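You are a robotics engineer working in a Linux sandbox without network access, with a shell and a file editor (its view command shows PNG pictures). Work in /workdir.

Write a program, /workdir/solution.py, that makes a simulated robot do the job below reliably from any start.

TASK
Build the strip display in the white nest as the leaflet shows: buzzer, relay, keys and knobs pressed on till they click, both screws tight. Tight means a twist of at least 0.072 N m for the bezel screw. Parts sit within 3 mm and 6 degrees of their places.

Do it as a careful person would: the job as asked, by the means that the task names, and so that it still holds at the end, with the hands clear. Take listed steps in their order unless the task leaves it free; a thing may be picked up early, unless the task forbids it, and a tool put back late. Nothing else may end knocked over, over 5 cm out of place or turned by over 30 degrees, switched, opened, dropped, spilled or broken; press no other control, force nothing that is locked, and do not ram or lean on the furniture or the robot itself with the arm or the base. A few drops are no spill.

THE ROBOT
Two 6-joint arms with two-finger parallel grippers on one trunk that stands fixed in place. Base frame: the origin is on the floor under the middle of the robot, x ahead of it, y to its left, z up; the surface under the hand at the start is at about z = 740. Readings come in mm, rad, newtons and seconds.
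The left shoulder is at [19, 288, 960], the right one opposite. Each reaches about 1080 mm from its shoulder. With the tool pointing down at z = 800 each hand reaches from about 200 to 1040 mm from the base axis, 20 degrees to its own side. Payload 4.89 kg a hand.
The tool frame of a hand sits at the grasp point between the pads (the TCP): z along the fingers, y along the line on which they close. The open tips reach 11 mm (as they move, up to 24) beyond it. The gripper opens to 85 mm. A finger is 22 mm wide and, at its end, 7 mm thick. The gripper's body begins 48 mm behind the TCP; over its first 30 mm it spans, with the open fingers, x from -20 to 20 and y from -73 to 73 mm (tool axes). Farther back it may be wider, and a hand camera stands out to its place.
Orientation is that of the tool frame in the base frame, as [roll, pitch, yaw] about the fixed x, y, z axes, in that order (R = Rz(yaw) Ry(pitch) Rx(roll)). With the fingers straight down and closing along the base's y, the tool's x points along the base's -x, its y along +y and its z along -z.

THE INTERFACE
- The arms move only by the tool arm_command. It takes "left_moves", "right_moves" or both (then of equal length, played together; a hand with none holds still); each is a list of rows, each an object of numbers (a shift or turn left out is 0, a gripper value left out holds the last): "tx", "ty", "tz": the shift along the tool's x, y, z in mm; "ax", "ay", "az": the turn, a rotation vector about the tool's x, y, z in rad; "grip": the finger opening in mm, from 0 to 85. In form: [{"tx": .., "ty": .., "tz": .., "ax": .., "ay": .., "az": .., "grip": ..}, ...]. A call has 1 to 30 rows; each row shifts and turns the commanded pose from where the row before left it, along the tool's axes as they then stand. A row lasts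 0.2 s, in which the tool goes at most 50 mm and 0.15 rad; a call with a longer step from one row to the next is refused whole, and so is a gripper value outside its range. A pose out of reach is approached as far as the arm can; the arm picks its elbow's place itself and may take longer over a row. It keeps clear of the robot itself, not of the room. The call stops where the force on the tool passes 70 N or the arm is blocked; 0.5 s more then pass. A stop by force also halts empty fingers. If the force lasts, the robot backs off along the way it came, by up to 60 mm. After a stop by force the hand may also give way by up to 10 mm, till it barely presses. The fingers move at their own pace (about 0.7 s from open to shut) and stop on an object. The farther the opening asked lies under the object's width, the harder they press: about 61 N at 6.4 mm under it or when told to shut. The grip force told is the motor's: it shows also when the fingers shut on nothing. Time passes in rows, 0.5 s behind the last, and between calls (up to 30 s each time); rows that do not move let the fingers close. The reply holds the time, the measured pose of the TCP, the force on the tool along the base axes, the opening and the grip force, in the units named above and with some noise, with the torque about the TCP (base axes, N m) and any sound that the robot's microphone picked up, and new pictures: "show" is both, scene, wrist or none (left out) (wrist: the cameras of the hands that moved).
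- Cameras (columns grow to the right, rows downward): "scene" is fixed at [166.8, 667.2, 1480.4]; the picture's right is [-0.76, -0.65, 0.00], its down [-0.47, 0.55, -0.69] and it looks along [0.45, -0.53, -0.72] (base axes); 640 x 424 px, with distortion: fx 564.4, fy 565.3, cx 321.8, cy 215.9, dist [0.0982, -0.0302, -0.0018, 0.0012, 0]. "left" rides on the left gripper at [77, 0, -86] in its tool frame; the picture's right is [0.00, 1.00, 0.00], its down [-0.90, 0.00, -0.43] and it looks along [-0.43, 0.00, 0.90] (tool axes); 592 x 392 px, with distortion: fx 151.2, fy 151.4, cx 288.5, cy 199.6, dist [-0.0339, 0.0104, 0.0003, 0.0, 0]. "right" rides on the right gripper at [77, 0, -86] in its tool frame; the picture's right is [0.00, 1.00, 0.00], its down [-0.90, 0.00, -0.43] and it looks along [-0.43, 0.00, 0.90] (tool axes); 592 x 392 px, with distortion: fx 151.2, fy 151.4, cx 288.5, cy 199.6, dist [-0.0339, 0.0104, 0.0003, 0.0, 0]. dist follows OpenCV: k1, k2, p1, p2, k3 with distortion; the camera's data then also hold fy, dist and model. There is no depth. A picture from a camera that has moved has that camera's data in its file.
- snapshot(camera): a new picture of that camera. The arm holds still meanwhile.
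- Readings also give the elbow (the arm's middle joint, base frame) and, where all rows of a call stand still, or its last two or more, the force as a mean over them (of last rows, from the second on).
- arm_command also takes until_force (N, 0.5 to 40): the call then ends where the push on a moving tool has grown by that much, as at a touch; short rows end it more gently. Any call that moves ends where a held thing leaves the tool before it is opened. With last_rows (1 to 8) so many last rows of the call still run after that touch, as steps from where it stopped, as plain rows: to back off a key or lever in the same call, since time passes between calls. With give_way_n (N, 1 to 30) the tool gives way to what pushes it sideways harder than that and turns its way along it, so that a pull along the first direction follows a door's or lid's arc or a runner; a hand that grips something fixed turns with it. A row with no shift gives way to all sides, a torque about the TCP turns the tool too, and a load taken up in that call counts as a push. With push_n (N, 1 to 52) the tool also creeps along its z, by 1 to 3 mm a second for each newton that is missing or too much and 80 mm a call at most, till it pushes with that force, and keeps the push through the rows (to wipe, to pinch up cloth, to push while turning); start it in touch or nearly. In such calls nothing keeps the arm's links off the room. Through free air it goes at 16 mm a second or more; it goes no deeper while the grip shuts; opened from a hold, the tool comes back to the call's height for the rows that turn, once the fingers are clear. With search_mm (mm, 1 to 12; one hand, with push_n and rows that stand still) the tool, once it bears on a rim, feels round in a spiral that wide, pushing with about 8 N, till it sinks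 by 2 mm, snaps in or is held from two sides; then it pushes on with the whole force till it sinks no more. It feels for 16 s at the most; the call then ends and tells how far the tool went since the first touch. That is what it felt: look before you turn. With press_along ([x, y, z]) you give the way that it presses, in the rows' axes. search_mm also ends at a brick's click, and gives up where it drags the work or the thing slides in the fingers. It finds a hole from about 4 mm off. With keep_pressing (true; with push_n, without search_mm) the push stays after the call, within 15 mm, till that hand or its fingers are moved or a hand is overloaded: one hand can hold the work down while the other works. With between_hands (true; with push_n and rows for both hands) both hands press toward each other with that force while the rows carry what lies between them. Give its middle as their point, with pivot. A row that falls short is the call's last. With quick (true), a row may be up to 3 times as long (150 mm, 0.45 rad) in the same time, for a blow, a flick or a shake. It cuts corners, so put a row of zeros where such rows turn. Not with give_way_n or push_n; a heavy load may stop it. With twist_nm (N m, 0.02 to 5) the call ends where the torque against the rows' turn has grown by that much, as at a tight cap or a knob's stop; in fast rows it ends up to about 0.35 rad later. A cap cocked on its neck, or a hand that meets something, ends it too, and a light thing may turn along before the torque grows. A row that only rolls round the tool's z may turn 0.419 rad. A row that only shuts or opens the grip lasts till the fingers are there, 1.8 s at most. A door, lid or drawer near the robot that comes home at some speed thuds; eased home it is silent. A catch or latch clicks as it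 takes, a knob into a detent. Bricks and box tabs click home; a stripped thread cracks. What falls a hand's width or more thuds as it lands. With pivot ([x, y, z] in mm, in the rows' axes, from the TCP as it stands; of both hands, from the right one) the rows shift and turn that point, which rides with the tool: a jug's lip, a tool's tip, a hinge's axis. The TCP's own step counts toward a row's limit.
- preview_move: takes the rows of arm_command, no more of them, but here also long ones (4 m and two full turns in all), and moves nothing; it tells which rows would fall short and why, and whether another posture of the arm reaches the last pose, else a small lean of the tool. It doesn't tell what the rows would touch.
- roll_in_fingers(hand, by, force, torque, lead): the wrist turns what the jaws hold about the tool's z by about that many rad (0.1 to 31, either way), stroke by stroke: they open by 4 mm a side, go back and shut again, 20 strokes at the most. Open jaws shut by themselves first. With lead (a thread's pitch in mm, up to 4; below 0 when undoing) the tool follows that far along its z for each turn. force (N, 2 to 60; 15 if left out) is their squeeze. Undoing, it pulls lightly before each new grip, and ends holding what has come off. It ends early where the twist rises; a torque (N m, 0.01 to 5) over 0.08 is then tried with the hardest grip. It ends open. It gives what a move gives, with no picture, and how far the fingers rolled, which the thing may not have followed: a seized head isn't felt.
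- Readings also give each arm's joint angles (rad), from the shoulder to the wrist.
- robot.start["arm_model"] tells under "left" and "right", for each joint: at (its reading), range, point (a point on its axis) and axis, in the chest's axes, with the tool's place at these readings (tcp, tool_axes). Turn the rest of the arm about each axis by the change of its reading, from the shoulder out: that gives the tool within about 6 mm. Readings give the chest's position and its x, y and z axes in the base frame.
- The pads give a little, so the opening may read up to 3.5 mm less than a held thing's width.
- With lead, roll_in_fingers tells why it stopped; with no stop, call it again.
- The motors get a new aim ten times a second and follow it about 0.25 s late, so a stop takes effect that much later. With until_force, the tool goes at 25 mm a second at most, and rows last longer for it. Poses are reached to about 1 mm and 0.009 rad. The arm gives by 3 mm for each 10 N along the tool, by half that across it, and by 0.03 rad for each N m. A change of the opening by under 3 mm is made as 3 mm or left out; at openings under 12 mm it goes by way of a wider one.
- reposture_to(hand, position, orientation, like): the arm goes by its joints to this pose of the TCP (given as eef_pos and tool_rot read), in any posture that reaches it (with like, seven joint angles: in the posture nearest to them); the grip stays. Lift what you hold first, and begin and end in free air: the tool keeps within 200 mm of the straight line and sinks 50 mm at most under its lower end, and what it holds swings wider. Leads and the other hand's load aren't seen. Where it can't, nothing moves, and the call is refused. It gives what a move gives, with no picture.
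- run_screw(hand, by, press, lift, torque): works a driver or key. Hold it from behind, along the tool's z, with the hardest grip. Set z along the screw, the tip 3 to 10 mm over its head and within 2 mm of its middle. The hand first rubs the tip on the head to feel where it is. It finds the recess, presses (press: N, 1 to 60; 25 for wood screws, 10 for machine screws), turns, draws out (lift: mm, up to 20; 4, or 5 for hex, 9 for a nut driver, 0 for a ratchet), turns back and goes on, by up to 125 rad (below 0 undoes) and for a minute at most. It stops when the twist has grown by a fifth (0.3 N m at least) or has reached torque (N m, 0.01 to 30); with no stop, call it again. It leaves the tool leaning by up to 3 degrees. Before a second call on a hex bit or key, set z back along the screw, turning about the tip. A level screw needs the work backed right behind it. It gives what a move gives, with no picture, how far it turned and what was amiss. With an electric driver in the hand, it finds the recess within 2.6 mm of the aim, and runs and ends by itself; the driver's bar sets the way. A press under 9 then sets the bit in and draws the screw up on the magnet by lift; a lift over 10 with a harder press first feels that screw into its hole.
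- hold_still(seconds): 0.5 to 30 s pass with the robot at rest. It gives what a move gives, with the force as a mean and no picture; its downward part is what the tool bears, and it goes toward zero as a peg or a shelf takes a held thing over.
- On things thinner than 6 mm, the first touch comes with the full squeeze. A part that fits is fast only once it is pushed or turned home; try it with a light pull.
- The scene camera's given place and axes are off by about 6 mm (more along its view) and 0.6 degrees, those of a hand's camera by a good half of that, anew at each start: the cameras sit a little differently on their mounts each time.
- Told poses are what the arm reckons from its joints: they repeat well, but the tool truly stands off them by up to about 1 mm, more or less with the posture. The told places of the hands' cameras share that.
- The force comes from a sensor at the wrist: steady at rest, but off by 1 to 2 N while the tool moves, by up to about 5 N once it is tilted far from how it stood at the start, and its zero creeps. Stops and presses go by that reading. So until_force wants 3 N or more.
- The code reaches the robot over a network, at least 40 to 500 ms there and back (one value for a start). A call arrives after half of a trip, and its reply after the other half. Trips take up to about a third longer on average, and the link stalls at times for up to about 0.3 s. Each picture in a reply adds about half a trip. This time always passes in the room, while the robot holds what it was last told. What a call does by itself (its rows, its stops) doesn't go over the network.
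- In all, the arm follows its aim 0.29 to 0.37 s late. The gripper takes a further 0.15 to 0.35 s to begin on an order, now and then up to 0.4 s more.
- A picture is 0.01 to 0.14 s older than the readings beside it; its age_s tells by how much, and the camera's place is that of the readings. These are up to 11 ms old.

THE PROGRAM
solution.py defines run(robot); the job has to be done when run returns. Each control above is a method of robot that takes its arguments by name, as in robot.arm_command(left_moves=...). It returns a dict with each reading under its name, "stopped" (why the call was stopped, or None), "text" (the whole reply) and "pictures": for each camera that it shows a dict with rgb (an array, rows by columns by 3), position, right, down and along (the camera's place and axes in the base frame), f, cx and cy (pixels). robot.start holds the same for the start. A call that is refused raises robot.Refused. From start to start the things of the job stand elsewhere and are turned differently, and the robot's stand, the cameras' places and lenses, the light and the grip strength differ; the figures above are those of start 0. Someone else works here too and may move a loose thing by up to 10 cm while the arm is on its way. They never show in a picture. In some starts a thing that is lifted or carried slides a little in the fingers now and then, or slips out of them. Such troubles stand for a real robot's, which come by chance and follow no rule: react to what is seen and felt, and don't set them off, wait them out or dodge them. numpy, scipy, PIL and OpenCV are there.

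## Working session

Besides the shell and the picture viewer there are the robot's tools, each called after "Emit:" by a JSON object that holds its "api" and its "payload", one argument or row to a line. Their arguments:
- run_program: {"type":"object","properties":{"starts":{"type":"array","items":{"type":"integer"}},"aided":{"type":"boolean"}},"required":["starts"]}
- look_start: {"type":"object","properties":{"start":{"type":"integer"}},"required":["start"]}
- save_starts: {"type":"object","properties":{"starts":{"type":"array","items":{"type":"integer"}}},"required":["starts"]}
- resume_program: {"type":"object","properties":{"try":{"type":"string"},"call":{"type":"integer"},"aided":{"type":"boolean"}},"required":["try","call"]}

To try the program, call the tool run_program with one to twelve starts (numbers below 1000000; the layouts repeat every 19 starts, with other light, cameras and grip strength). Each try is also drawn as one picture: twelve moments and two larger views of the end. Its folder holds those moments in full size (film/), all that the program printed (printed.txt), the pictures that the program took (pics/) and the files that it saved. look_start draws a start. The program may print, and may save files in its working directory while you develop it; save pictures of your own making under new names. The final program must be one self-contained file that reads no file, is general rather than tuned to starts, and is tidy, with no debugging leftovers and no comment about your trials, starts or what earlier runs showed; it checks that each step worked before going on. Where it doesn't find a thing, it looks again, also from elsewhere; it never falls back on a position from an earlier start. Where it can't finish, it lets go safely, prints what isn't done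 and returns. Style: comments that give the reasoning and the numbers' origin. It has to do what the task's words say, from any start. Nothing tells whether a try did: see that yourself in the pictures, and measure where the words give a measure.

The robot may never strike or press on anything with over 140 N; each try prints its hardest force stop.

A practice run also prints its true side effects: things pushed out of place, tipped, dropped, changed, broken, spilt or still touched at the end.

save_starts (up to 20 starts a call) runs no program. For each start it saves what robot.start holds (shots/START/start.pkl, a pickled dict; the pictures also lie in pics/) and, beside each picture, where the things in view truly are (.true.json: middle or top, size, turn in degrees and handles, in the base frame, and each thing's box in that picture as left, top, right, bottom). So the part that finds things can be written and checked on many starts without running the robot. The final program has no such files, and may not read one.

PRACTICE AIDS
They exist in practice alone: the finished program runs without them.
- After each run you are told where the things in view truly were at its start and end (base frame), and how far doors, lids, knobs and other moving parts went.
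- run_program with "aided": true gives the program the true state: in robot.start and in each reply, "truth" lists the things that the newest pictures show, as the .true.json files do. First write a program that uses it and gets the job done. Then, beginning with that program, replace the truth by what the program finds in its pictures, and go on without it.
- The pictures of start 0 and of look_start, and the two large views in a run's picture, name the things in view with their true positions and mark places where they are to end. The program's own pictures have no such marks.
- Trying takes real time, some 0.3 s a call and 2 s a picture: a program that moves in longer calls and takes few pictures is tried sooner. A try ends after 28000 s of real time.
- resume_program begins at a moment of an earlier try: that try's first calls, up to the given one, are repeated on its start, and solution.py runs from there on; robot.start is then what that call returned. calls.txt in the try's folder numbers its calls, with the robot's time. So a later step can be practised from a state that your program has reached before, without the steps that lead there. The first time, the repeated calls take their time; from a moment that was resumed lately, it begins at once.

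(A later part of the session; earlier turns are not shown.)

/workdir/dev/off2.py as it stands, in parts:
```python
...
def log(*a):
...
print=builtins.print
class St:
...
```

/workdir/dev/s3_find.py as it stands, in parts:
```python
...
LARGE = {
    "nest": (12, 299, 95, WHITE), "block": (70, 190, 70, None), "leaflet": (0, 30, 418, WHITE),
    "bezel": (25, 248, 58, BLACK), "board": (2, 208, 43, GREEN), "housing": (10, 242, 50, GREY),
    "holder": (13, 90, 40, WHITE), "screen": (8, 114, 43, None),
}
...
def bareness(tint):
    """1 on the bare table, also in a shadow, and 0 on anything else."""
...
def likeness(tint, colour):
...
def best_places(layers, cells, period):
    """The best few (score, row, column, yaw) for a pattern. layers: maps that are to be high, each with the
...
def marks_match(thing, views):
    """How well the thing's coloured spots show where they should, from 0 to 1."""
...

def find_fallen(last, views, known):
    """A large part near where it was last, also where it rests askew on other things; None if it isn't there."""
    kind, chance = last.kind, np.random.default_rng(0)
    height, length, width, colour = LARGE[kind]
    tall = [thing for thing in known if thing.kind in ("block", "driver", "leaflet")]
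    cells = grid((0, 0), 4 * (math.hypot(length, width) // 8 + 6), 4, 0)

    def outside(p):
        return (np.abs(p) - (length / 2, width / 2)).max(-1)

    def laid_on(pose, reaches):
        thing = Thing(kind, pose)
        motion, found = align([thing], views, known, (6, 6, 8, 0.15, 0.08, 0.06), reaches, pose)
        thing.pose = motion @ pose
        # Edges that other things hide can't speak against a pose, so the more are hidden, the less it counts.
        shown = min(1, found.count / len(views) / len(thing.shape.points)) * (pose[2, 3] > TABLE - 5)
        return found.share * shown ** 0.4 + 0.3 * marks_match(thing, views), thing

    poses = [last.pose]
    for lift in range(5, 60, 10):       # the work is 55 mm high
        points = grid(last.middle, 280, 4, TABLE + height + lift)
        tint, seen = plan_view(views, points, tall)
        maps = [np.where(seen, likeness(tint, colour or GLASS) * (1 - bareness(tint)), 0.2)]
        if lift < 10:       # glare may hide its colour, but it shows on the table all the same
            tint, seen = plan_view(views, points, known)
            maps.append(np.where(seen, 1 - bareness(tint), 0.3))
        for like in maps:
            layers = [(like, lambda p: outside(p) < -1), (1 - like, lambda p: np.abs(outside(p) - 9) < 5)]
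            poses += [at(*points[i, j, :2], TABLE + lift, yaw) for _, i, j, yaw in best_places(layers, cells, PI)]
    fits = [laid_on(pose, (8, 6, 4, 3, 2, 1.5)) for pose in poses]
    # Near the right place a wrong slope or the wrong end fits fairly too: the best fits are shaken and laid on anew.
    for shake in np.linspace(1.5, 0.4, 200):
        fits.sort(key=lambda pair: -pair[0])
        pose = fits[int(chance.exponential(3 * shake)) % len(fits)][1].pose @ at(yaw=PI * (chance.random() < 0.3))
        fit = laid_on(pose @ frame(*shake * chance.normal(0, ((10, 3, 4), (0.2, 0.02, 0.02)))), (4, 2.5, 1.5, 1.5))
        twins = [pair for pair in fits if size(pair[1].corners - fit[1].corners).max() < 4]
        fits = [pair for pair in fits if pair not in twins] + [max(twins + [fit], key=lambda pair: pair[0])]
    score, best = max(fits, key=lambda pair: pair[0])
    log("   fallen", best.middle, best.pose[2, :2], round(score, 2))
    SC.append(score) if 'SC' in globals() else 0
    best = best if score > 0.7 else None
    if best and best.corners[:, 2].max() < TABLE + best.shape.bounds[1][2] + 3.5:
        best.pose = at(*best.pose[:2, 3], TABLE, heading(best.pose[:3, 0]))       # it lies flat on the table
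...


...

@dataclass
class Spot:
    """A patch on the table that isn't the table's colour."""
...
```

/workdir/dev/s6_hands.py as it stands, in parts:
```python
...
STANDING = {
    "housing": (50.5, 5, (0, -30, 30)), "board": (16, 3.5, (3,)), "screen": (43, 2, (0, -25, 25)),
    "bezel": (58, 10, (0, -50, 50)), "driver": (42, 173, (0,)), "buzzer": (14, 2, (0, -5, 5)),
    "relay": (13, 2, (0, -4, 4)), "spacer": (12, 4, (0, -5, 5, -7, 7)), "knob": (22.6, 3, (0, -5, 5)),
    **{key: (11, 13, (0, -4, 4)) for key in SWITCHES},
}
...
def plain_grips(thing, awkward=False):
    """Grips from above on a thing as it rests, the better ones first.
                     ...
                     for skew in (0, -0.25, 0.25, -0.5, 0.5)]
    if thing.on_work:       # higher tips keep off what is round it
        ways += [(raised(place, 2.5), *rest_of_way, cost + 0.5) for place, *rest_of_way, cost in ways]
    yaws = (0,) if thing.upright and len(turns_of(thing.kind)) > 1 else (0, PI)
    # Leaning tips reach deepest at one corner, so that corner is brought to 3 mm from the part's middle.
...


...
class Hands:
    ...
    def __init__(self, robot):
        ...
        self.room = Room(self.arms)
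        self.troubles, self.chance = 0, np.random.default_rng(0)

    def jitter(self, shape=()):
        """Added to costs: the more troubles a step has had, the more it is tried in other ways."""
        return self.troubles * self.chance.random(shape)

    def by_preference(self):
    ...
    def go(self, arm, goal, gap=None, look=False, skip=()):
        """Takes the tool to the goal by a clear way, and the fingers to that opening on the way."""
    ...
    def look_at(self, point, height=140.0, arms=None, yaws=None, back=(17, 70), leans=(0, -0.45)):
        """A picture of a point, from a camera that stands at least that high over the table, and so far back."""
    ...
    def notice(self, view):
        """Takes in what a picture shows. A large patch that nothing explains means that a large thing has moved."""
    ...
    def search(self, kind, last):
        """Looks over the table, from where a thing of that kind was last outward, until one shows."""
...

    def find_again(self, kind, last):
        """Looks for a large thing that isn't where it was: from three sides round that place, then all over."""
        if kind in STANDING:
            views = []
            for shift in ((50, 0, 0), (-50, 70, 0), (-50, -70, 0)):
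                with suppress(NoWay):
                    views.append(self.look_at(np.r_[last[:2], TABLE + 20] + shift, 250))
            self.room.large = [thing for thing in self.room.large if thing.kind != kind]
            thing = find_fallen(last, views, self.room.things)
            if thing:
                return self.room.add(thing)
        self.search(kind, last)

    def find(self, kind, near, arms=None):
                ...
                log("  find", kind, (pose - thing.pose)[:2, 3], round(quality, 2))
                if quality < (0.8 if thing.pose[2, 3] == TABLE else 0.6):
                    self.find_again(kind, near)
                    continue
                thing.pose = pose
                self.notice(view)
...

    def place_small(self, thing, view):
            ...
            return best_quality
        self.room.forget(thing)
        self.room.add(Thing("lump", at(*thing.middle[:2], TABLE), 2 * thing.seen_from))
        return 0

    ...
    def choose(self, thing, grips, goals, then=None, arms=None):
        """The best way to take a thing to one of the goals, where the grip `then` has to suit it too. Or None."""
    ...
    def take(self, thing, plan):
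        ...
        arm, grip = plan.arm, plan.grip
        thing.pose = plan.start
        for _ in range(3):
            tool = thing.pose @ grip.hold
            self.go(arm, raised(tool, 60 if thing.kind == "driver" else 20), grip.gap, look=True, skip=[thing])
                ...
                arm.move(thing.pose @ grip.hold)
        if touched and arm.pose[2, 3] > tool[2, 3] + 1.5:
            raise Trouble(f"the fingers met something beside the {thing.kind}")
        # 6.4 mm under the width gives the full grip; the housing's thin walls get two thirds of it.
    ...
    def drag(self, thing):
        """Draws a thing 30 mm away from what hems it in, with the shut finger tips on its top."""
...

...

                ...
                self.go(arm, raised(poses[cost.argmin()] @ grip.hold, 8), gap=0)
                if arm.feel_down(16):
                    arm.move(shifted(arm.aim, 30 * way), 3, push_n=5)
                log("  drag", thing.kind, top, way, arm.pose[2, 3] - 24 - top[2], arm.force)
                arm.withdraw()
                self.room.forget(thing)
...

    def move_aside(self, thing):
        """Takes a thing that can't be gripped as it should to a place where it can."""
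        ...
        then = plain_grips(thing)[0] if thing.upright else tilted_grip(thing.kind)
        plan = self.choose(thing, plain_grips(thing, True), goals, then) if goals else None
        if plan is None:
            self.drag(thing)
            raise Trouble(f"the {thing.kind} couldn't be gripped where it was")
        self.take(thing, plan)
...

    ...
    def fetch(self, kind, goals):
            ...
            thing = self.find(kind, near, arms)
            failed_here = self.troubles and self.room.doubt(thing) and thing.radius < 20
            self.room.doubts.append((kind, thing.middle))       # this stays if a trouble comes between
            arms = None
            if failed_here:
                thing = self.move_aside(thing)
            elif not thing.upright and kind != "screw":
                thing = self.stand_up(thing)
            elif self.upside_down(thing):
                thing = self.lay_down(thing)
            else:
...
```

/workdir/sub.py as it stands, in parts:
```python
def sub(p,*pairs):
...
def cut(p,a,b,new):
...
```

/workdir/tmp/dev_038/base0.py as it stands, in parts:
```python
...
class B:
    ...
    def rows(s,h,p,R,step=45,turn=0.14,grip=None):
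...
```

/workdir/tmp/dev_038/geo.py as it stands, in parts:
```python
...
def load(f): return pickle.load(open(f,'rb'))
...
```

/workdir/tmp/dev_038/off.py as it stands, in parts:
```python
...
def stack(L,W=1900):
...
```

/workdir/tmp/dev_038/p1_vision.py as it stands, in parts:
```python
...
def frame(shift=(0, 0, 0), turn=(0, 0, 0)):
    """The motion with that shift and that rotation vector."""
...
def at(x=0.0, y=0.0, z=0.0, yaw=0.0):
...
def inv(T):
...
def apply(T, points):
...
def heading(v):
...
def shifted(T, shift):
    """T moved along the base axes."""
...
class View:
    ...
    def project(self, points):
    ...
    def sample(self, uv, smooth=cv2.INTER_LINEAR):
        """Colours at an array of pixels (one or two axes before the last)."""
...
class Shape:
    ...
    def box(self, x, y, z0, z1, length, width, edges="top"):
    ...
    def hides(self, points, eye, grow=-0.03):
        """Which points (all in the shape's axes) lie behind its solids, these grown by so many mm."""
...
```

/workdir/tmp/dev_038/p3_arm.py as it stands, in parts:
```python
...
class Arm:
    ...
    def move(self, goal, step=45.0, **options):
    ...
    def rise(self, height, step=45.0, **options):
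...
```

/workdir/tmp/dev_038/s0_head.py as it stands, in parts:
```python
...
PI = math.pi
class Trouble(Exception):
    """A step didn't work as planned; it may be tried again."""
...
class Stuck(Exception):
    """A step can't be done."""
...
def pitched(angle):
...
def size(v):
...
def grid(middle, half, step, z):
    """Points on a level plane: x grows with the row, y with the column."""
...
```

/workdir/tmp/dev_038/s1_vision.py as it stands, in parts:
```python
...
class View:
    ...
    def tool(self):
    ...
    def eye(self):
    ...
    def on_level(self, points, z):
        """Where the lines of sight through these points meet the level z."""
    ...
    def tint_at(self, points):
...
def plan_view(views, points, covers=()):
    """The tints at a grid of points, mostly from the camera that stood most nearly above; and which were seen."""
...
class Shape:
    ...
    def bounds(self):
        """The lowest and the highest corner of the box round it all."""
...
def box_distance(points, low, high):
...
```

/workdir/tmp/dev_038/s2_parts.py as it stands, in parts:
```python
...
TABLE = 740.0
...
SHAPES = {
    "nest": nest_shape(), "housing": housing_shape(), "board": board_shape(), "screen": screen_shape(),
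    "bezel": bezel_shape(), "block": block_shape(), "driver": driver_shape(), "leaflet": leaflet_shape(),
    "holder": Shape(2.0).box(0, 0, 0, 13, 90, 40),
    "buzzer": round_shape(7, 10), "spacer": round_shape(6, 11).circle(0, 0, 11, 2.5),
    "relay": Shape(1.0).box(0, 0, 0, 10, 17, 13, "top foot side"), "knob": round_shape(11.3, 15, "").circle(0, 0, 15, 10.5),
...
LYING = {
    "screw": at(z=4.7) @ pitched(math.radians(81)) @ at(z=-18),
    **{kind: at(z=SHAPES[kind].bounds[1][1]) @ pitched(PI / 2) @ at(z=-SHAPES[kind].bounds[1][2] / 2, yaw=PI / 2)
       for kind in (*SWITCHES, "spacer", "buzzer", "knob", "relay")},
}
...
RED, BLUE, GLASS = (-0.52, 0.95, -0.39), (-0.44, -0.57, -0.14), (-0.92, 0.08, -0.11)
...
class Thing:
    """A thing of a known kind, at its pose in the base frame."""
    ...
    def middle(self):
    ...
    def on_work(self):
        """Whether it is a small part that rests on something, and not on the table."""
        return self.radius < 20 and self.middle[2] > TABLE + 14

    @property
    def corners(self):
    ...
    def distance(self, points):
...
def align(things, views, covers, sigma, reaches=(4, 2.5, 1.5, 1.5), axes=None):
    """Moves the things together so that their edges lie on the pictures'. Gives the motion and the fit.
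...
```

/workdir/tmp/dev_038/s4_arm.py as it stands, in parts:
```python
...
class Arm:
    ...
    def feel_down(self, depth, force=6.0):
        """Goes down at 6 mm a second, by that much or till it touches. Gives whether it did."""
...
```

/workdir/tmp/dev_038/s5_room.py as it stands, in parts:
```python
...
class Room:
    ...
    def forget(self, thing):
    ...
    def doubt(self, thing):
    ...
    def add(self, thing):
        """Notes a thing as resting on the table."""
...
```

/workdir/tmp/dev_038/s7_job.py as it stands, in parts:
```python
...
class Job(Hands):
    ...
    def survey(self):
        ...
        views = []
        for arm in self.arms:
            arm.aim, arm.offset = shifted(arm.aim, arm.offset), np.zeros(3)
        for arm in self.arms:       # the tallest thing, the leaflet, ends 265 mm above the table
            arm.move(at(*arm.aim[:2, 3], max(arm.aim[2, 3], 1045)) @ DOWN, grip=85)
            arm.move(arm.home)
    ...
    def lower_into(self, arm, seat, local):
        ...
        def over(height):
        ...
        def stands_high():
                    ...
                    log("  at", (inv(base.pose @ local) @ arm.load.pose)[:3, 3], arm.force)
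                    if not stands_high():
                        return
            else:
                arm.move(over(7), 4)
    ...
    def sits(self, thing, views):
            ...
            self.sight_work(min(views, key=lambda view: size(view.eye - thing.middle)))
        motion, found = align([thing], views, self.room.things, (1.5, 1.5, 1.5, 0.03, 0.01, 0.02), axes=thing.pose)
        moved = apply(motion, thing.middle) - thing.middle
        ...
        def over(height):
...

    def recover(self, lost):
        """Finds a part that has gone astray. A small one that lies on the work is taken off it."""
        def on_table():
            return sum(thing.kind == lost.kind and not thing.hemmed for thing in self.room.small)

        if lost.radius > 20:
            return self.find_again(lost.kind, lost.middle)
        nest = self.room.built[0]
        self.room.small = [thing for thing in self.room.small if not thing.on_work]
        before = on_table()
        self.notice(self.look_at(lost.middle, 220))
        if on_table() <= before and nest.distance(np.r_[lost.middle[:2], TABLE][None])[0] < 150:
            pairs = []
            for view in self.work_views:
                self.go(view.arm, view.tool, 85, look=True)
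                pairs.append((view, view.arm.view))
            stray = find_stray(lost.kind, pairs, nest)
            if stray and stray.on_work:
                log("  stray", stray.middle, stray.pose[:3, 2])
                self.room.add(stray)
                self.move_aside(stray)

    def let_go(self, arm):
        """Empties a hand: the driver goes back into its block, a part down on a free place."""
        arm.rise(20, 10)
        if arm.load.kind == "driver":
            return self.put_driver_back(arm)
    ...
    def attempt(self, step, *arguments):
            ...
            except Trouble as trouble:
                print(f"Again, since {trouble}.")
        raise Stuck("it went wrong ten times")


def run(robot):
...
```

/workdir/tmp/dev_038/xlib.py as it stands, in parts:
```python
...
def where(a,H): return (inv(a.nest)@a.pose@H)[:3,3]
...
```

View /workdir/tmp/o.png

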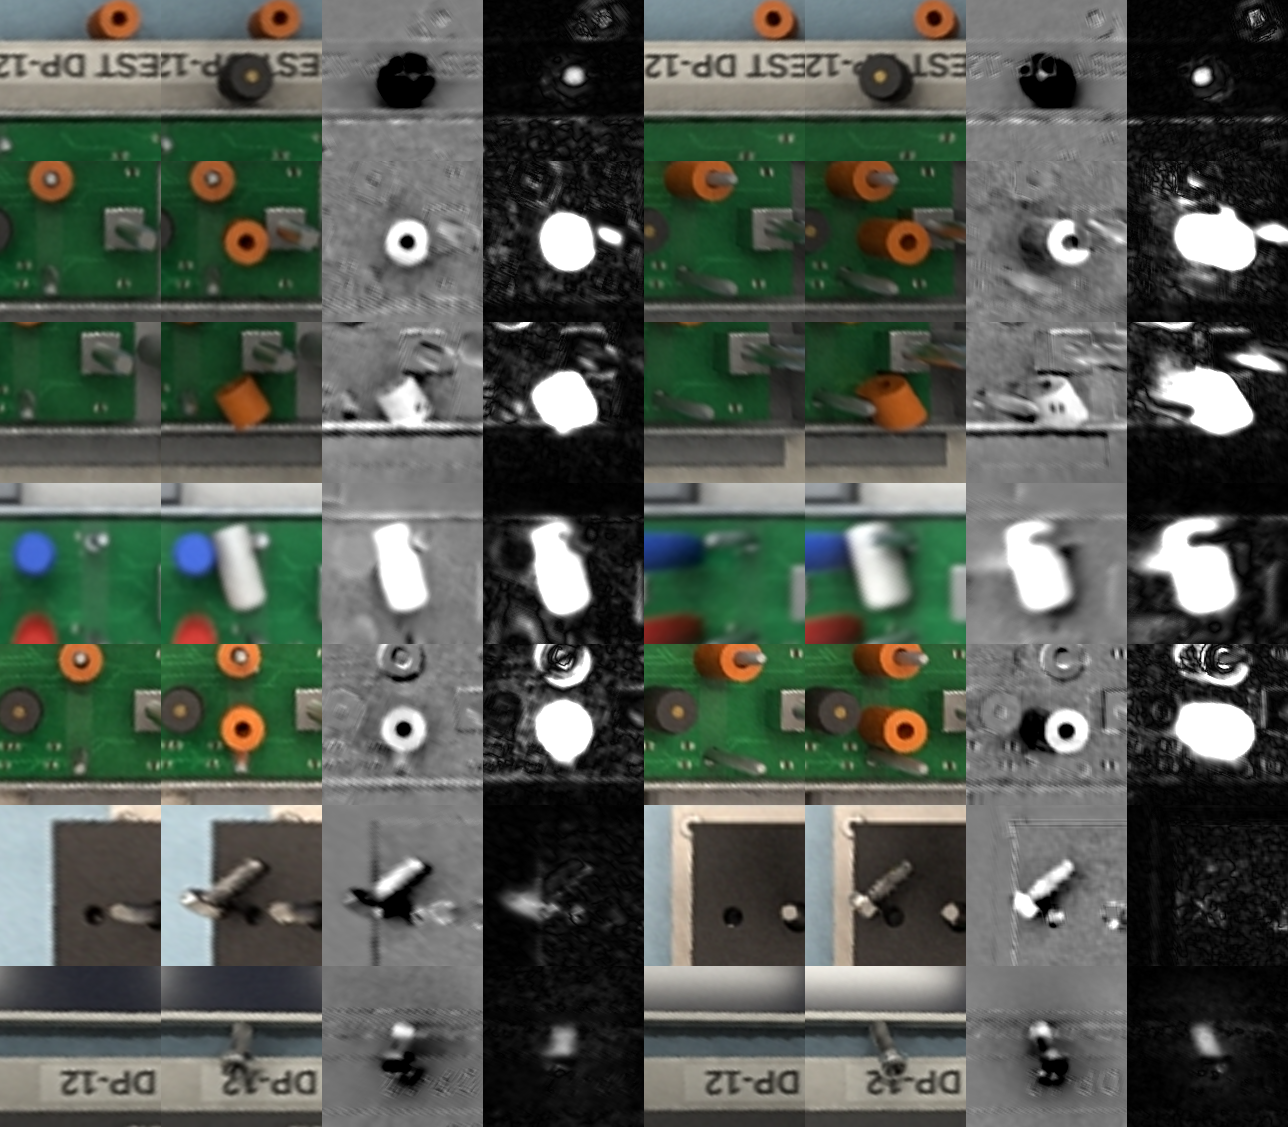

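```bash
cd /workdir && cat > tmp/e1.py <<'E'
from sub import *
cut('s3_find.py','def find_fallen(','@dataclass\nclass Spot','''def find_fallen(last, views, known):
    """A large part near where it was last, also where it rests askew on other things; None if it isn't there."""
    kind, chance = last.kind, np.random.default_rng(len(known))
    height, length, width, colour = LARGE[kind]
    tall = [thing for thing in known if thing.kind in ("block", "driver", "leaflet")]
    cells = grid((0, 0), 4 * (math.hypot(length, width) // 8 + 6), 4, 0)

    def outside(p):
        return (np.abs(p) - (length / 2, width / 2)).max(-1)

    def laid_on(pose, reaches):
        thing = Thing(kind, pose)
        motion, found = align([thing], views, known, (6, 6, 8, 0.15, 0.08, 0.06), reaches, pose)
        thing.pose = motion @ pose
        # Edges that other things hide can't speak against a pose, so the more are hidden, the less it counts.
        shown = min(1, found.count / len(views) / len(thing.shape.points)) * (pose[2, 3] > TABLE - 5)
        return found.share * shown ** 0.4 + 0.3 * marks_match(thing, views), thing

    poses = [last.pose]
    for lift in range(5, 60, 10):       # the work is 55 mm high
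        points = grid(last.middle, 280, 4, TABLE + height + lift)
        tint, seen = plan_view(views, points, tall)
        maps = [np.where(seen, likeness(tint, colour or GLASS) * (1 - bareness(tint)), 0.2)]
        if lift < 10:       # glare may hide its colour, but it shows on the table all the same
            tint, seen = plan_view(views, points, known)
            maps.append(np.where(seen, 1 - bareness(tint), 0.3))
        for like in maps:
            layers = [(like, lambda p: outside(p) < -1), (1 - like, lambda p: np.abs(outside(p) - 9) < 5)]
            poses += [at(*points[i, j, :2], TABLE + lift, yaw) for _, i, j, yaw in best_places(layers, cells, PI)]
    fits = [laid_on(pose, (8, 6, 4, 3, 2, 1.5)) for pose in poses]
    # Near the right place a wrong slope or the wrong end fits fairly too: the best fits are shaken and laid on anew.
    for shake in np.linspace(1.5, 0.4, 200):
        fits.sort(key=lambda pair: -pair[0])
        pose = fits[int(chance.exponential(3 * shake)) % len(fits)][1].pose @ at(yaw=PI * (chance.random() < 0.3))
        new = laid_on(pose @ frame(*shake * chance.normal(0, ((10, 3, 4), (0.2, 0.02, 0.02)))), (4, 2.5, 1.5, 1.5))
        twins = [pair for pair in fits if size(pair[1].corners - new[1].corners).max() < 4]
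        fits = [pair for pair in fits if pair not in twins] + [max(twins + [new], key=lambda pair: pair[0])]
    score, best = max(fits, key=lambda pair: pair[0])
    log("   fallen", best.middle, best.pose[2, :2], round(score, 2))
    if best.corners[:, 2].max() < TABLE + best.shape.bounds[1][2] + 3.5:
        best.pose = at(*best.pose[:2, 3], TABLE, heading(best.pose[:3, 0]))       # it lies flat on the table
    return best if score > 0.7 else None


def tops_under(points, things):
    """These points of a grid, each set on the highest of the upright things under it, or on the table."""
    top = np.full(points.shape[:-1], TABLE)
    for thing in things:
        xy = apply(inv(thing.pose), points)[..., :2]
        solids = [(box_distance(xy, box[:2], box[3:5]) == 0, box[5]) for box in thing.shape.boxes]
        solids += [(size(xy - (x, y)) < radius, z) for x, y, _, z, radius in thing.shape.cylinders]
        for inside, z in solids:
            top[inside] = np.maximum(top[inside], thing.pose[2, 3] + z)
    return np.dstack([points[..., :2], top])


def find_stray(kind, pairs, built, wrong):
    """A small part that has fallen on the nest or the work, or None. pairs: two pairs of pictures, each from one
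    place, from before and after the fall. What has changed in both is the part's outline from two sides.

    wrong: places where it has been sought in vain."""
    def changed(pair, points):
        before, after = pair
        return size((after.tint_at(points) - before.tint_at(points)) * (1, 1.5, 1.5))

    surface = tops_under(apply(built[0].pose, grid((0, 0), (160, 56), 1, 0)), built)
    points = np.array([surface + (0, 0, z) for z in (3, 6, 9, 12)])
    # Thin lines are left out: they show where the work has shifted a little.
    both = ndimage.grey_opening(np.min([changed(pair, points) for pair in pairs], 0), (1, 3, 3))
    both = ndimage.gaussian_filter(np.minimum(both, 0.5), (0, 3, 3)) * (surface[..., 2] > TABLE)
    for place in wrong:
        both[size(points[..., :2] - place[:2]) < 20] *= 0.6
    seed = points[np.unravel_index(both.argmax(), both.shape)]
    log("   stray", seed, both.max())
    if both.max() < 0.1:
        return None
    around, shape, outlines = grid(seed, 24, 1, seed[2]).reshape(-1, 3), SHAPES[kind], []
    for before, after in pairs:
        # Colours bleed, so the outline lies where the change is half of that on the part itself.
        change = changed((before, after), around)
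        mask = np.clip(4 * change / np.percentile(change[size(around - seed) < 7], 75) - 1.5, 0, 1)
        outlines.append((after.on_level(around, TABLE), after.eye, mask))

    def misfit(pose):
        back = inv(pose)
        return sum(((shape.hides(apply(back, ends), apply(back, eye), 0.2) - mask) ** 2).sum() for ends, eye, mask in outlines)

    def refined(pose):
        pose = shifted(pose, seed - Thing(kind, pose).middle)
        shift = optimize.minimize(lambda shift: misfit(shifted(pose, shift)), np.zeros(3), method="Nelder-Mead", options={
            "initial_simplex": np.vstack([np.zeros(3), 3 * np.eye(3)]), "xatol": 0.3, "fatol": 2}).x
        thing = Thing(kind, shifted(pose, shift))
        motion, found = align([thing], [after for _, after in pairs], built, (1, 1, 2, 0.1, 0.1, 0.1), (2.5, 1.5, 1.5))
        if kind != "screw":     # bright steel has no steady edges
            thing.pose = motion @ thing.pose
        DBG.append((misfit(thing.pose), found.share, thing)) if "DBG" in globals() else 0
        return misfit(thing.pose) - 100 * found.share * (kind != "screw"), thing

    yaws = np.arange(0, 2 * PI, PI / 12)
    halves = yaws if kind == "screw" else yaws[:12]
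    poses = [at(yaw=yaw) for yaw in (halves if kind == "relay" else [0])] + [at(yaw=yaw) @ LYING[kind] for yaw in halves]
    poses += [at(yaw=yaw) @ pitched(slope) for yaw in yaws[::2] for slope in (0.55, 1.1)]
    return min(map(refined, poses), key=lambda pair: pair[0])[1]


''')
E
python3 tmp/e1.py; cat > tmp/fs.py <<'E'
exec(open('/workdir/dev/off2.py').read())
VERB=False
from multiprocessing import Pool
def one(a):
    global DBG
    k,(run,kind,work,now,tr)=a; s=St(run,now[1]); DBG=[]; t0=time.time()
    built=[b for b in s.built]
    th=find_stray(kind,[(s.views[a],s.views[b]) for a,b in zip(work,now)],built,[])
    h='%d %s %s truth %s yaw %s tilt %s'%(k,run[4:],kind,tr and np.round(tr['centre']),tr and round(tr['yaw']),tr and tr['tilt'])
    if th is None: return h+' NONE'
    ax=th.pose[:3,2]; d=[x for x in DBG if x[2] is th][0]
    return h+' -> err %s tilt %.0f az %.0f  mis %.0f sh %.2f  %.0fs'%((th.middle-tr['centre']).round(1) if tr else th.middle.round(),np.degrees(np.arccos(np.clip(ax[2],-1,1))),np.degrees(heading(ax)),d[0],d[1],time.time()-t0)
C=list(enumerate(pickle.load(open('/workdir/tmp/strays_%s.pkl'%sys.argv[1],'rb'))))
if sys.argv[2:]: C=[C[int(k)] for k in sys.argv[2:]]
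with Pool(2) as p:
    for l in p.map(one,C,1): print(l)
E
OMP_NUM_THREADS=1 python3 tmp/fs.py 039
```

```text
0 start0 buzzer truth [692.  14. 747.] yaw 33 tilt 90 -> err [-0.7 -1.2 -2. ] tilt 28 az 69  mis 71 sh 0.77  2s
1 start0 buzzer truth [664. 515. 745.] yaw 165 tilt 0 NONE
2 start0 screw truth [636. 111. 790.] yaw -78 tilt 37 -> err [-14.  -59.9  -3.4] tilt 81 az 75  mis 374 sh 0.73  2s
3 start1 buzzer truth [500.  97. 757.] yaw -4 tilt 0 -> err [-0.1  0.5 -0.3] tilt 61 az -147  mis 94 sh 0.70  1s
4 start1 spacer truth [539. 180. 768.] yaw -84 tilt 180 -> err [-0.6  0.6  1.2] tilt 1 az 105  mis 61 sh 0.98  2s
5 start1 spacer truth [546. 182. 771.] yaw -79 tilt 134 -> err [-0.1  0.6  1. ] tilt 45 az 19  mis 54 sh 0.92  2s
6 start1 spacer truth [550. 187. 768.] yaw -58 tilt 90 -> err [-0.4 -0.1  1.6] tilt 90 az 32  mis 70 sh 0.95  2s
7 start1 screw truth [479. 181. 743.] yaw 176 tilt 81 -> err [ 2.7 -1.7  5.4] tilt 81 az 105  mis 682 sh 0.76  3s
8 start1 screw truth [484.  77. 753.] yaw -63 tilt 57 -> err [ 2.  -0.1 -1.8] tilt 63 az 30  mis 169 sh 0.74  2s
9 start2 white key truth [628. -37. 768.] yaw -75 tilt 90 -> err [ 0.6 -1.4  0.2] tilt 93 az 16  mis 147 sh 0.83  2s
10 start2 spacer truth [692.  29. 746.] yaw -123 tilt 90 -> err [-69.6  67.4  30.1] tilt 59 az -135  mis 1189 sh 0.59  2s
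11 start6 white key truth [ 417. -123.  746.] yaw -130 tilt 90 -> err [68.6 39.6 20.6] tilt 34 az -121  mis 831 sh 0.68  2s
12 start6 knob truth [296. -45. 747.] yaw 64 tilt 0 -> err [ 186.7 -146.7    8.4] tilt 90 az 165  mis 465 sh 0.00  1s
13 start7 white key truth [387. -15. 746.] yaw -172 tilt 90 -> err [134.2 -92.3  11.8] tilt 64 az 180  mis 902 sh 1.00  2s
14 start7 spacer truth [541.  21. 768.] yaw 73 tilt 0 -> err [0.8 0.1 1.4] tilt 1 az -168  mis 67 sh 0.97  1s
15 start7 screw truth [ 526. -163.  788.] yaw -142 tilt 81 -> err [0.9 3.5 2.7] tilt 81 az -30  mis 217 sh 0.68  2s
16 start7 screw truth [ 528. -160.  788.] yaw -138 tilt 81 -> err [ 0.8 -0.1 -1.3] tilt 81 az -60  mis 233 sh 0.78  2s
```

```bash
cd /workdir && cat > tmp/e2.py <<'E'
from sub import *
cut('s3_find.py','def find_stray(','@dataclass\nclass Spot','''def change(pair, points):
    """How much two pictures from one place differ at these points."""
    return size((pair[1].tint_at(points) - pair[0].tint_at(points)) * (1, 1.5, 1.5))


def find_change(pairs, built):
    """The place just over the nest or the work where most has changed, or None.

    pairs: two pairs of pictures, each from one place, from before and after a small part fell."""
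    surface = tops_under(apply(built[0].pose, grid((0, 0), (160, 56), 1, 0)), built)
    points = np.array([surface + (0, 0, z) for z in (3, 6, 9, 12)])
    # Thin lines are left out: they show where the work has shifted a little.
    both = ndimage.grey_opening(np.min([change(pair, points) for pair in pairs], 0), (1, 3, 3))
    both = ndimage.gaussian_filter(np.minimum(both, 0.5), (0, 3, 3)) * (surface[..., 2] > TABLE)
    log("   stray", points[np.unravel_index(both.argmax(), both.shape)], both.max())
    return points[np.unravel_index(both.argmax(), both.shape)] if both.max() > 0.1 else None


def place_stray(kind, place, pairs, views, built):
    """The small part at that place, in any posture; None where the change doesn't have its shape.

    What has changed in the pairs is its outline from two sides. Its edges are then laid on the other views too."""
    around, shape, outlines = grid(place, 24, 1, place[2]).reshape(-1, 3), SHAPES[kind], []
    views = views + [after for _, after in pairs]
    for pair in pairs:
        # Colours bleed, so the outline lies where the change is half of that on the part itself.
        changed = change(pair, around)
        mask = np.clip(4 * changed / np.percentile(changed[size(around - place) < 7], 75) - 1.5, 0, 1)
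        outlines.append((pair[1].on_level(around, TABLE), pair[1].eye, mask))

    def misfit(pose):
        back = inv(pose)
        return sum(((shape.hides(apply(back, ends), apply(back, eye), 0.2) - mask) ** 2).sum()
                   for ends, eye, mask in outlines) / sum(mask.sum() for _, _, mask in outlines)

    def refined(pose):
        pose = shifted(pose, place - Thing(kind, pose).middle)
        shift = optimize.minimize(lambda shift: misfit(shifted(pose, shift)), np.zeros(3), method="Nelder-Mead", options={
            "initial_simplex": np.vstack([np.zeros(3), 3 * np.eye(3)]), "xatol": 0.3, "fatol": 0.005}).x
        thing, share = Thing(kind, shifted(pose, shift)), 0
        if kind != "screw":     # bright steel has no steady edges
            motion, found = align([thing], views, built, (1, 1, 2, 0.1, 0.1, 0.1), (2.5, 1.5, 1.5))
            thing.pose, share = motion @ thing.pose, found.share
        DBG.append((misfit(thing.pose), share, thing)) if "DBG" in globals() else 0
        return misfit(thing.pose) - 0.5 * share + 0.05 * (0.2 < abs(thing.pose[2, 2]) < 0.97), thing      # few rest askew

    yaws = np.arange(0, 2 * PI, PI / 12)
    halves = yaws if kind == "screw" else yaws[:12]
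    poses = [at(yaw=yaw) for yaw in (halves if kind == "relay" else [0])] + [at(yaw=yaw) @ LYING[kind] for yaw in halves]
    poses += [at(yaw=yaw) @ pitched(slope) for yaw in yaws[::2] for slope in (0.55, 1.1)]
    best = min(map(refined, poses), key=lambda pair: pair[0])[1]
    log("  placed", best.middle, best.pose[:3, 2], round(misfit(best.pose), 2))
    return best if misfit(best.pose) < 0.5 else None


''')
E
python3 tmp/e2.py; python3 - <<'E'
s=open('/workdir/tmp/fs.py').read()
s=s.replace("th=find_stray(kind,[(s.views[a],s.views[b]) for a,b in zip(work,now)],built,[])","P=[(s.views[a],s.views[b]) for a,b in zip(work,now)]; pl=find_change(P,built); extra=[s.views[n] for n in (now[1]+1,now[1]+2) if n in s.views and run>'040']\n    th=None if pl is None else place_stray(kind,pl,P,extra,built)")
s=s.replace("return h+' NONE'","return h+' NONE %.2f'%min([d[0] for d in DBG],default=-1)").replace("mis %.0f","mis %.2f")
open('/workdir/tmp/fs.py','w').write(s)
E
OMP_NUM_THREADS=1 python3 tmp/fs.py 039
```

```text
0 start0 buzzer truth [692.  14. 747.] yaw 33 tilt 90 -> err [-0.9 -0.1  0.6] tilt 90 az 124  mis 0.23 sh 0.81  2s
1 start0 buzzer truth [664. 515. 745.] yaw 165 tilt 0 NONE -1.00
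2 start0 screw truth [636. 111. 790.] yaw -78 tilt 37 NONE 0.57
3 start1 buzzer truth [500.  97. 757.] yaw -4 tilt 0 -> err [0.  0.7 0.5] tilt 95 az 42  mis 0.27 sh 0.70  2s
4 start1 spacer truth [539. 180. 768.] yaw -84 tilt 180 -> err [-0.6  0.6  1.2] tilt 1 az 105  mis 0.14 sh 0.98  2s
5 start1 spacer truth [546. 182. 771.] yaw -79 tilt 134 -> err [-0.1  0.6  1. ] tilt 45 az 19  mis 0.12 sh 0.92  2s
6 start1 spacer truth [550. 187. 768.] yaw -58 tilt 90 -> err [-0.4 -0.1  1.6] tilt 90 az 32  mis 0.16 sh 0.95  2s
7 start1 screw truth [479. 181. 743.] yaw 176 tilt 81 NONE 0.74
8 start1 screw truth [484.  77. 753.] yaw -63 tilt 57 -> err [ 1.4  0.6 -1.7] tilt 81 az 15  mis 0.43 sh 0.00  2s
9 start2 white key truth [628. -37. 768.] yaw -75 tilt 90 -> err [ 0.6 -1.4  0.2] tilt 93 az 16  mis 0.23 sh 0.83  2s
10 start2 spacer truth [692.  29. 746.] yaw -123 tilt 90 NONE 0.70
11 start6 white key truth [ 417. -123.  746.] yaw -130 tilt 90 NONE 0.87
12 start6 knob truth [296. -45. 747.] yaw 64 tilt 0 NONE 0.89
13 start7 white key truth [387. -15. 746.] yaw -172 tilt 90 NONE 0.73
14 start7 spacer truth [541.  21. 768.] yaw 73 tilt 0 -> err [0.8 0.1 1.4] tilt 1 az -168  mis 0.15 sh 0.97  1s
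15 start7 screw truth [ 526. -163.  788.] yaw -142 tilt 81 NONE 0.59
16 start7 screw truth [ 528. -160.  788.] yaw -138 tilt 81 NONE 0.57
```

```bash
cd /workdir && cat > tmp/e3.py <<'E'
from sub import *
sub('s3_find.py',('''        mask = np.clip(4 * changed / np.percentile(changed[size(around - place) < 7], 75) - 1.5, 0, 1)
''','''        full = 0.4 if kind == "screw" else np.percentile(changed[size(around - place) < 7], 75)
        mask = np.clip(4 * changed / full - 1.5, 0, 1)
'''),('''    return best if misfit(best.pose) < 0.5 else None''','''    return best if misfit(best.pose) < (0.65 if kind == "screw" else 0.5) else None'''))
sub('s6_hands.py',
('''        self.troubles, self.chance = 0, np.random.default_rng(0)
''','''        self.troubles, self.chance = 0, np.random.default_rng(0)
        self.failures = []      # the places where grips have failed in the present step
'''),
('''        return self.troubles * self.chance.random(shape)
''','''        return min(self.troubles, 8) * self.chance.random(shape)

    def failed_at(self, thing):
        return sum(size(place - thing.middle) < 15 for place in self.failures)
'''),
('''    def find_again(self, kind, last):
        """Looks for a large thing that isn't where it was: from three sides round that place, then all over."""
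        if kind in STANDING:
            views = []
            for shift in ((50, 0, 0), (-50, 70, 0), (-50, -70, 0)):
                with suppress(NoWay):
                    views.append(self.look_at(np.r_[last[:2], TABLE + 20] + shift, 250))
            self.room.large = [thing for thing in self.room.large if thing.kind != kind]
            thing = find_fallen(last, views, self.room.things)
            if thing:
                return self.room.add(thing)
        self.search(kind, last)
''','''    def find_again(self, last):
        """Looks for a large part that isn't where it was: from three sides round that place, then all over."""
        views = []
        for shift in ((50, 0, 0), (-50, 70, 0), (-50, -70, 0)):
            with suppress(NoWay):
                views.append(self.look_at(np.r_[last.middle[:2], TABLE + 20] + shift, 250))
        self.room.forget(last)
        thing = find_fallen(last, views, self.room.things, self.chance)
        if thing:
            self.room.add(thing)
        elif not self.search(last.kind, last.middle):
            raise Trouble(f"the {last.kind} isn't found")
'''),
('''                if quality < (0.8 if thing.pose[2, 3] == TABLE else 0.6):
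                    self.find_again(kind, near)
                    continue
''','''                if quality < (0.6 if thing.on_work else 0.8):
                    self.arm.lost = thing
                    raise Trouble(f"the {kind} isn't where it was")
'''),
('''    if thing.on_work:       # higher tips keep off what is round it
''','''    if thing.on_work and thing.radius < 20:     # higher tips keep off what is round it
'''),
('''        thing.pose = plan.start
        for _ in range(3):''','''        thing.pose = plan.start
        self.failures.append(thing.middle)      # this stays if a trouble comes between
        for _ in range(3):'''),
('''            if thing.on_work:
                pose, quality = thing.pose, 1       # on the work, its edges are lost among the others
''','''            if thing.on_work and thing.radius < 20:
                pose, quality = thing.pose, 1       # on the work, its edges are lost among the others
'''),
('''        if touched and arm.pose[2, 3] > tool[2, 3] + 1.5:
''','''        if touched and arm.pose[2, 3] > tool[2, 3] + (3 if thing.on_work else 1.5):
'''),
('''        self.room.forget(thing)
        arm.load, arm.hold, thing.pose''','''        self.failures.pop()
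        self.room.forget(thing)
        arm.load, arm.hold, thing.pose'''),
('''                if arm.feel_down(16):
                    arm.move(shifted(arm.aim, 30 * way), 3, push_n=5)
''','''                if arm.feel_down(16):
                    arm.rise(-2)        # the arm's give makes that a push of 4 N
                    arm.move(shifted(arm.aim, 30 * way), 3, until_force=12)
'''),
('''                self.room.forget(thing)
                arm.lost = Thing(thing.kind, shifted(thing.pose, 30 * way))
''','''                arm.lost, thing.pose = thing, shifted(thing.pose, 30 * way)
'''),
('''        plan = self.choose(thing, plain_grips(thing, True), goals, then) if goals else None
        if plan is None:
            self.drag(thing)
''','''        plan = goals and self.failed_at(thing) % 4 < 3 and self.choose(thing, plain_grips(thing, True), goals, then)
        if not plan:
            self.failures.append(thing.middle)
            self.drag(thing)
'''),
('''            failed_here = self.troubles and self.room.doubt(thing) and thing.radius < 20
            self.room.doubts.append((kind, thing.middle))       # this stays if a trouble comes between
            arms = None
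            if failed_here:
                thing = self.move_aside(thing)
''','''            self.room.doubts.append((kind, thing.middle))       # this stays if a trouble comes between
            arms = None
            if thing.radius > 20 and (thing.on_work or self.failed_at(thing) > 1):
                thing = self.move_aside(thing)
                self.find_again(thing)      # only flat on the table are its two ends told apart for sure
            elif thing.radius < 20 and self.failed_at(thing):
                thing = self.move_aside(thing)
'''))
sub('s3_find.py',('''def find_fallen(last, views, known):''','''def find_fallen(last, views, known, chance):'''),
('''    kind, chance = last.kind, np.random.default_rng(len(known))
''','''    kind = last.kind
'''))
sub('s2_parts.py',('''        """Whether it is a small part that rests on something, and not on the table."""
        return self.radius < 20 and self.middle[2] > TABLE + 14
''','''        """Whether it rests on something, and not flat on the table."""
        return self.middle[2] > TABLE + 14 if self.radius < 20 else abs(self.pose[2, 3] - TABLE) > 1e-3
'''))
sub('s7_job.py',
('''(1.5, 1.5, 1.5, 0.03, 0.01, 0.02), axes=thing.pose)''','''(1.5, 1.5, 1.5, 0.003, 0.01, 0.02), axes=thing.pose)'''),
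('''                    if not stands_high():
                        return
            else:''','''                    if not stands_high():
                        return arm.rise(1)
            else:'''))
cut('s7_job.py','    def recover(','    def let_go(','''    def recover(self, lost):
        """Finds a part that has gone astray. A small one that lies on the work is taken off it."""
        if lost.kind == "driver":
            raise Stuck("the driver has fallen")
        if lost.radius > 20:
            return self.find_again(lost)
        self.room.small = [thing for thing in self.room.small if not thing.on_work and thing is not lost]
        self.notice(self.look_at(lost.middle, 220))
        nest, pairs, views = self.room.built[0], [], []
        if nest.distance(np.r_[lost.middle[:2], TABLE][None])[0] > 150:
            return
        for view in self.work_views:
            self.go(view.arm, view.tool, 85, look=True)
            pairs.append((view, view.arm.view))
        place = find_change(pairs, self.room.built)
        if place is None:
            return
        for side in (-1, 1):
            with suppress(NoWay):
                views.append(self.look_at(place + 50 * side * nest.pose[:3, 1], 165, back=(17,)))
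        stray = place_stray(lost.kind, place, pairs, views, self.room.built)
        if stray and stray.on_work:
            self.room.small = [thing for thing in self.room.small if size(thing.middle[:2] - stray.middle[:2]) > 12] + [stray]
            self.move_aside(stray)

''')
sub('s7_job.py',('''        for arm in self.arms:
            arm.mishaps = 0
        for self.troubles in range(10):
            try:''','''        self.troubles, self.failures = 0, []
        for arm in self.arms:
            arm.mishaps, arm.lost = 0, None
        while self.troubles < 20:
            try:'''),('''                print(f"Again, since {trouble}.")
        raise Stuck("it went wrong ten times")''','''                print(f"Again, since {trouble}.")
                self.troubles += 1
        raise Stuck("it went wrong twenty times")'''))
E
python3 tmp/e3.py; OMP_NUM_THREADS=1 python3 tmp/fs.py 039 2 7 8 15 16; grep -n "on_work" dev/s*.py
```

```text
2 start0 screw truth [636. 111. 790.] yaw -78 tilt 37 NONE 0.70
7 start1 screw truth [479. 181. 743.] yaw 176 tilt 81 -> err [ 1.   2.4 -0.8] tilt 81 az -90  mis 0.64 sh 0.00  2s
8 start1 screw truth [484.  77. 753.] yaw -63 tilt 57 -> err [3.6 1.3 0.3] tilt 81 az 15  mis 0.59 sh 0.00  1s
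15 start7 screw truth [ 526. -163.  788.] yaw -142 tilt 81 -> err [1.8 4.8 4. ] tilt 81 az -45  mis 0.52 sh 0.00  2s
16 start7 screw truth [ 528. -160.  788.] yaw -138 tilt 81 -> err [1.6 2.9 0.6] tilt 81 az -45  mis 0.54 sh 0.00  2s
dev/s2_parts.py:161:    def on_work(self):
dev/s6_hands.py:69:    if thing.on_work and thing.radius < 20:     # higher tips keep off what is round it
dev/s6_hands.py:220:                if quality < (0.6 if thing.on_work else 0.8):
dev/s6_hands.py:300:            if thing.on_work and thing.radius < 20:
dev/s6_hands.py:326:        if touched and arm.pose[2, 3] > tool[2, 3] + (3 if thing.on_work else 1.5):
dev/s6_hands.py:468:            if thing.radius > 20 and (thing.on_work or self.failed_at(thing) > 1):
dev/s7_job.py:382:        self.room.small = [thing for thing in self.room.small if not thing.on_work and thing is not lost]
dev/s7_job.py:397:        if stray and stray.on_work:
```

```bash
cd /workdir && sed -i 's/on_work/perched/g' dev/s[0-9]*.py && cat > tmp/e4.py <<'E'
from sub import *
sub('s3_find.py',('''        changed = change(pair, around)
        full = 0.4 if kind == "screw" else np.percentile(changed[size(around - place) < 7], 75)
        mask = np.clip(4 * changed / full - 1.5, 0, 1)
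''','''        changed = change(pair, around)
        if kind == "screw":     # on a dark ground it shows bright, and what has darkened is its shadow
            was, now = (view.tint_at(around)[:, 0] for view in pair)
            changed = np.minimum(changed, 0.5) * ((was > -0.4) | (now > was))
        mask = np.clip(4 * changed / np.percentile(changed[size(around - place) < 7], 85) - 1.5, 0, 1)
'''))
sub('s6_hands.py',('''        self.room.forget(last)
        thing = find_fallen''','''        self.room.large = [thing for thing in self.room.large if thing.kind != last.kind]
        thing = find_fallen'''))
E
python3 tmp/e4.py; OMP_NUM_THREADS=1 python3 tmp/fs.py 039
```

```text
0 start0 buzzer truth [692.  14. 747.] yaw 33 tilt 90 -> err [-0.9 -0.1  0.6] tilt 90 az 124  mis 0.19 sh 0.81  2s
1 start0 buzzer truth [664. 515. 745.] yaw 165 tilt 0 NONE -1.00
2 start0 screw truth [636. 111. 790.] yaw -78 tilt 37 NONE nan
3 start1 buzzer truth [500.  97. 757.] yaw -4 tilt 0 -> err [0.  0.6 0.3] tilt 94 az 42  mis 0.44 sh 0.71  2s
4 start1 spacer truth [539. 180. 768.] yaw -84 tilt 180 -> err [-0.6  0.6  1.2] tilt 1 az 105  mis 0.13 sh 0.98  2s
5 start1 spacer truth [546. 182. 771.] yaw -79 tilt 134 -> err [-0.1  0.6  1. ] tilt 45 az 19  mis 0.12 sh 0.91  2s
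6 start1 spacer truth [550. 187. 768.] yaw -58 tilt 90 -> err [-0.4 -0.1  1.6] tilt 90 az 32  mis 0.16 sh 0.95  2s
7 start1 screw truth [479. 181. 743.] yaw 176 tilt 81 NONE 0.66
8 start1 screw truth [484.  77. 753.] yaw -63 tilt 57 -> err [ 2.8  1.  -1. ] tilt 81 az 15  mis 0.49 sh 0.00  2s
9 start2 white key truth [628. -37. 768.] yaw -75 tilt 90 -> err [ 0.8 -1.4  0.2] tilt 92 az 16  mis 0.23 sh 0.84  2s
10 start2 spacer truth [692.  29. 746.] yaw -123 tilt 90 NONE 0.71
11 start6 white key truth [ 417. -123.  746.] yaw -130 tilt 90 NONE 0.94
12 start6 knob truth [296. -45. 747.] yaw 64 tilt 0 NONE 0.88
13 start7 white key truth [387. -15. 746.] yaw -172 tilt 90 NONE 0.82
14 start7 spacer truth [541.  21. 768.] yaw 73 tilt 0 -> err [0.8 0.2 1.4] tilt 1 az -166  mis 0.15 sh 0.97  2s
15 start7 screw truth [ 526. -163.  788.] yaw -142 tilt 81 NONE 0.69
16 start7 screw truth [ 528. -160.  788.] yaw -138 tilt 81 NONE 0.82/workdir/dev/s3_find.py:199: RuntimeWarning: divide by zero encountered in divide
  mask = np.clip(4 * changed / np.percentile(changed[size(around - place) < 7], 85) - 1.5, 0, 1)
/workdir/dev/s3_find.py:199: RuntimeWarning: invalid value encountered in divide
  mask = np.clip(4 * changed / np.percentile(changed[size(around - place) < 7], 85) - 1.5, 0, 1)
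```

```bash
cd /workdir && cat > tmp/sv2.py <<'E'
exec(open('/workdir/dev/off2.py').read())
VERB=False
C=pickle.load(open('/workdir/tmp/strays_%s.pkl'%sys.argv[1],'rb')); rows=[]
for k in map(int,sys.argv[2:]):
    run,kind,work,now,tr=C[k]; s=St(run,now[1]); row=[]; DBG=[]
    PP=[(s.views[a],s.views[b]) for a,b in zip(work,now)]; pl=find_change(PP,s.built); extra=[s.views[n] for n in (now[1]+1,now[1]+2) if n in s.views and run>'040']
    place_stray(kind,pl,PP,extra,s.built); th=min(DBG,key=lambda d:d[0]-.5*d[1])[2]; print(k,pl.round(),th.middle.round(1),tr['centre'])
    for A,B in PP:
        P=grid(pl,24,.3,pl[2]); ia,ib=(np.clip(sample(v.rgb,v.project(P),cv2.INTER_CUBIC),0,255)[...,::-1].astype(np.uint8) for v in (A,B))
        d=B.tint_at(P)-A.tint_at(P); m=np.clip(np.stack([128+200*d[...,0]]*3,-1),0,255).astype(np.uint8)
        back=inv(th.pose); H=th.shape.hides(apply(back,B.on_level(P.reshape(-1,3),TABLE)),apply(back,B.eye),.2).reshape(P.shape[:2]); e=H^ndimage.binary_erosion(H)
        o=ib.copy(); o[e]=(255,0,255); row+=[ia,ib,m,o]
    rows.append(np.hstack(row))
cv2.imwrite('/workdir/tmp/o.png',np.vstack(rows))
E
rm -f tmp/o.png; python3 tmp/sv2.py 039 15 16 8
```

```text
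15 [ 531. -161.  791.] [ 526.8 -160.   794. ] [526.0, -163.0, 788.0]
16 [ 531. -159.  788.] [ 528.7 -158.6  793.9] [528.0, -160.0, 788.0]
8 [491.  80. 755.] [486.5  78.1 753.3] [484.0, 77.0, 753.0]
```

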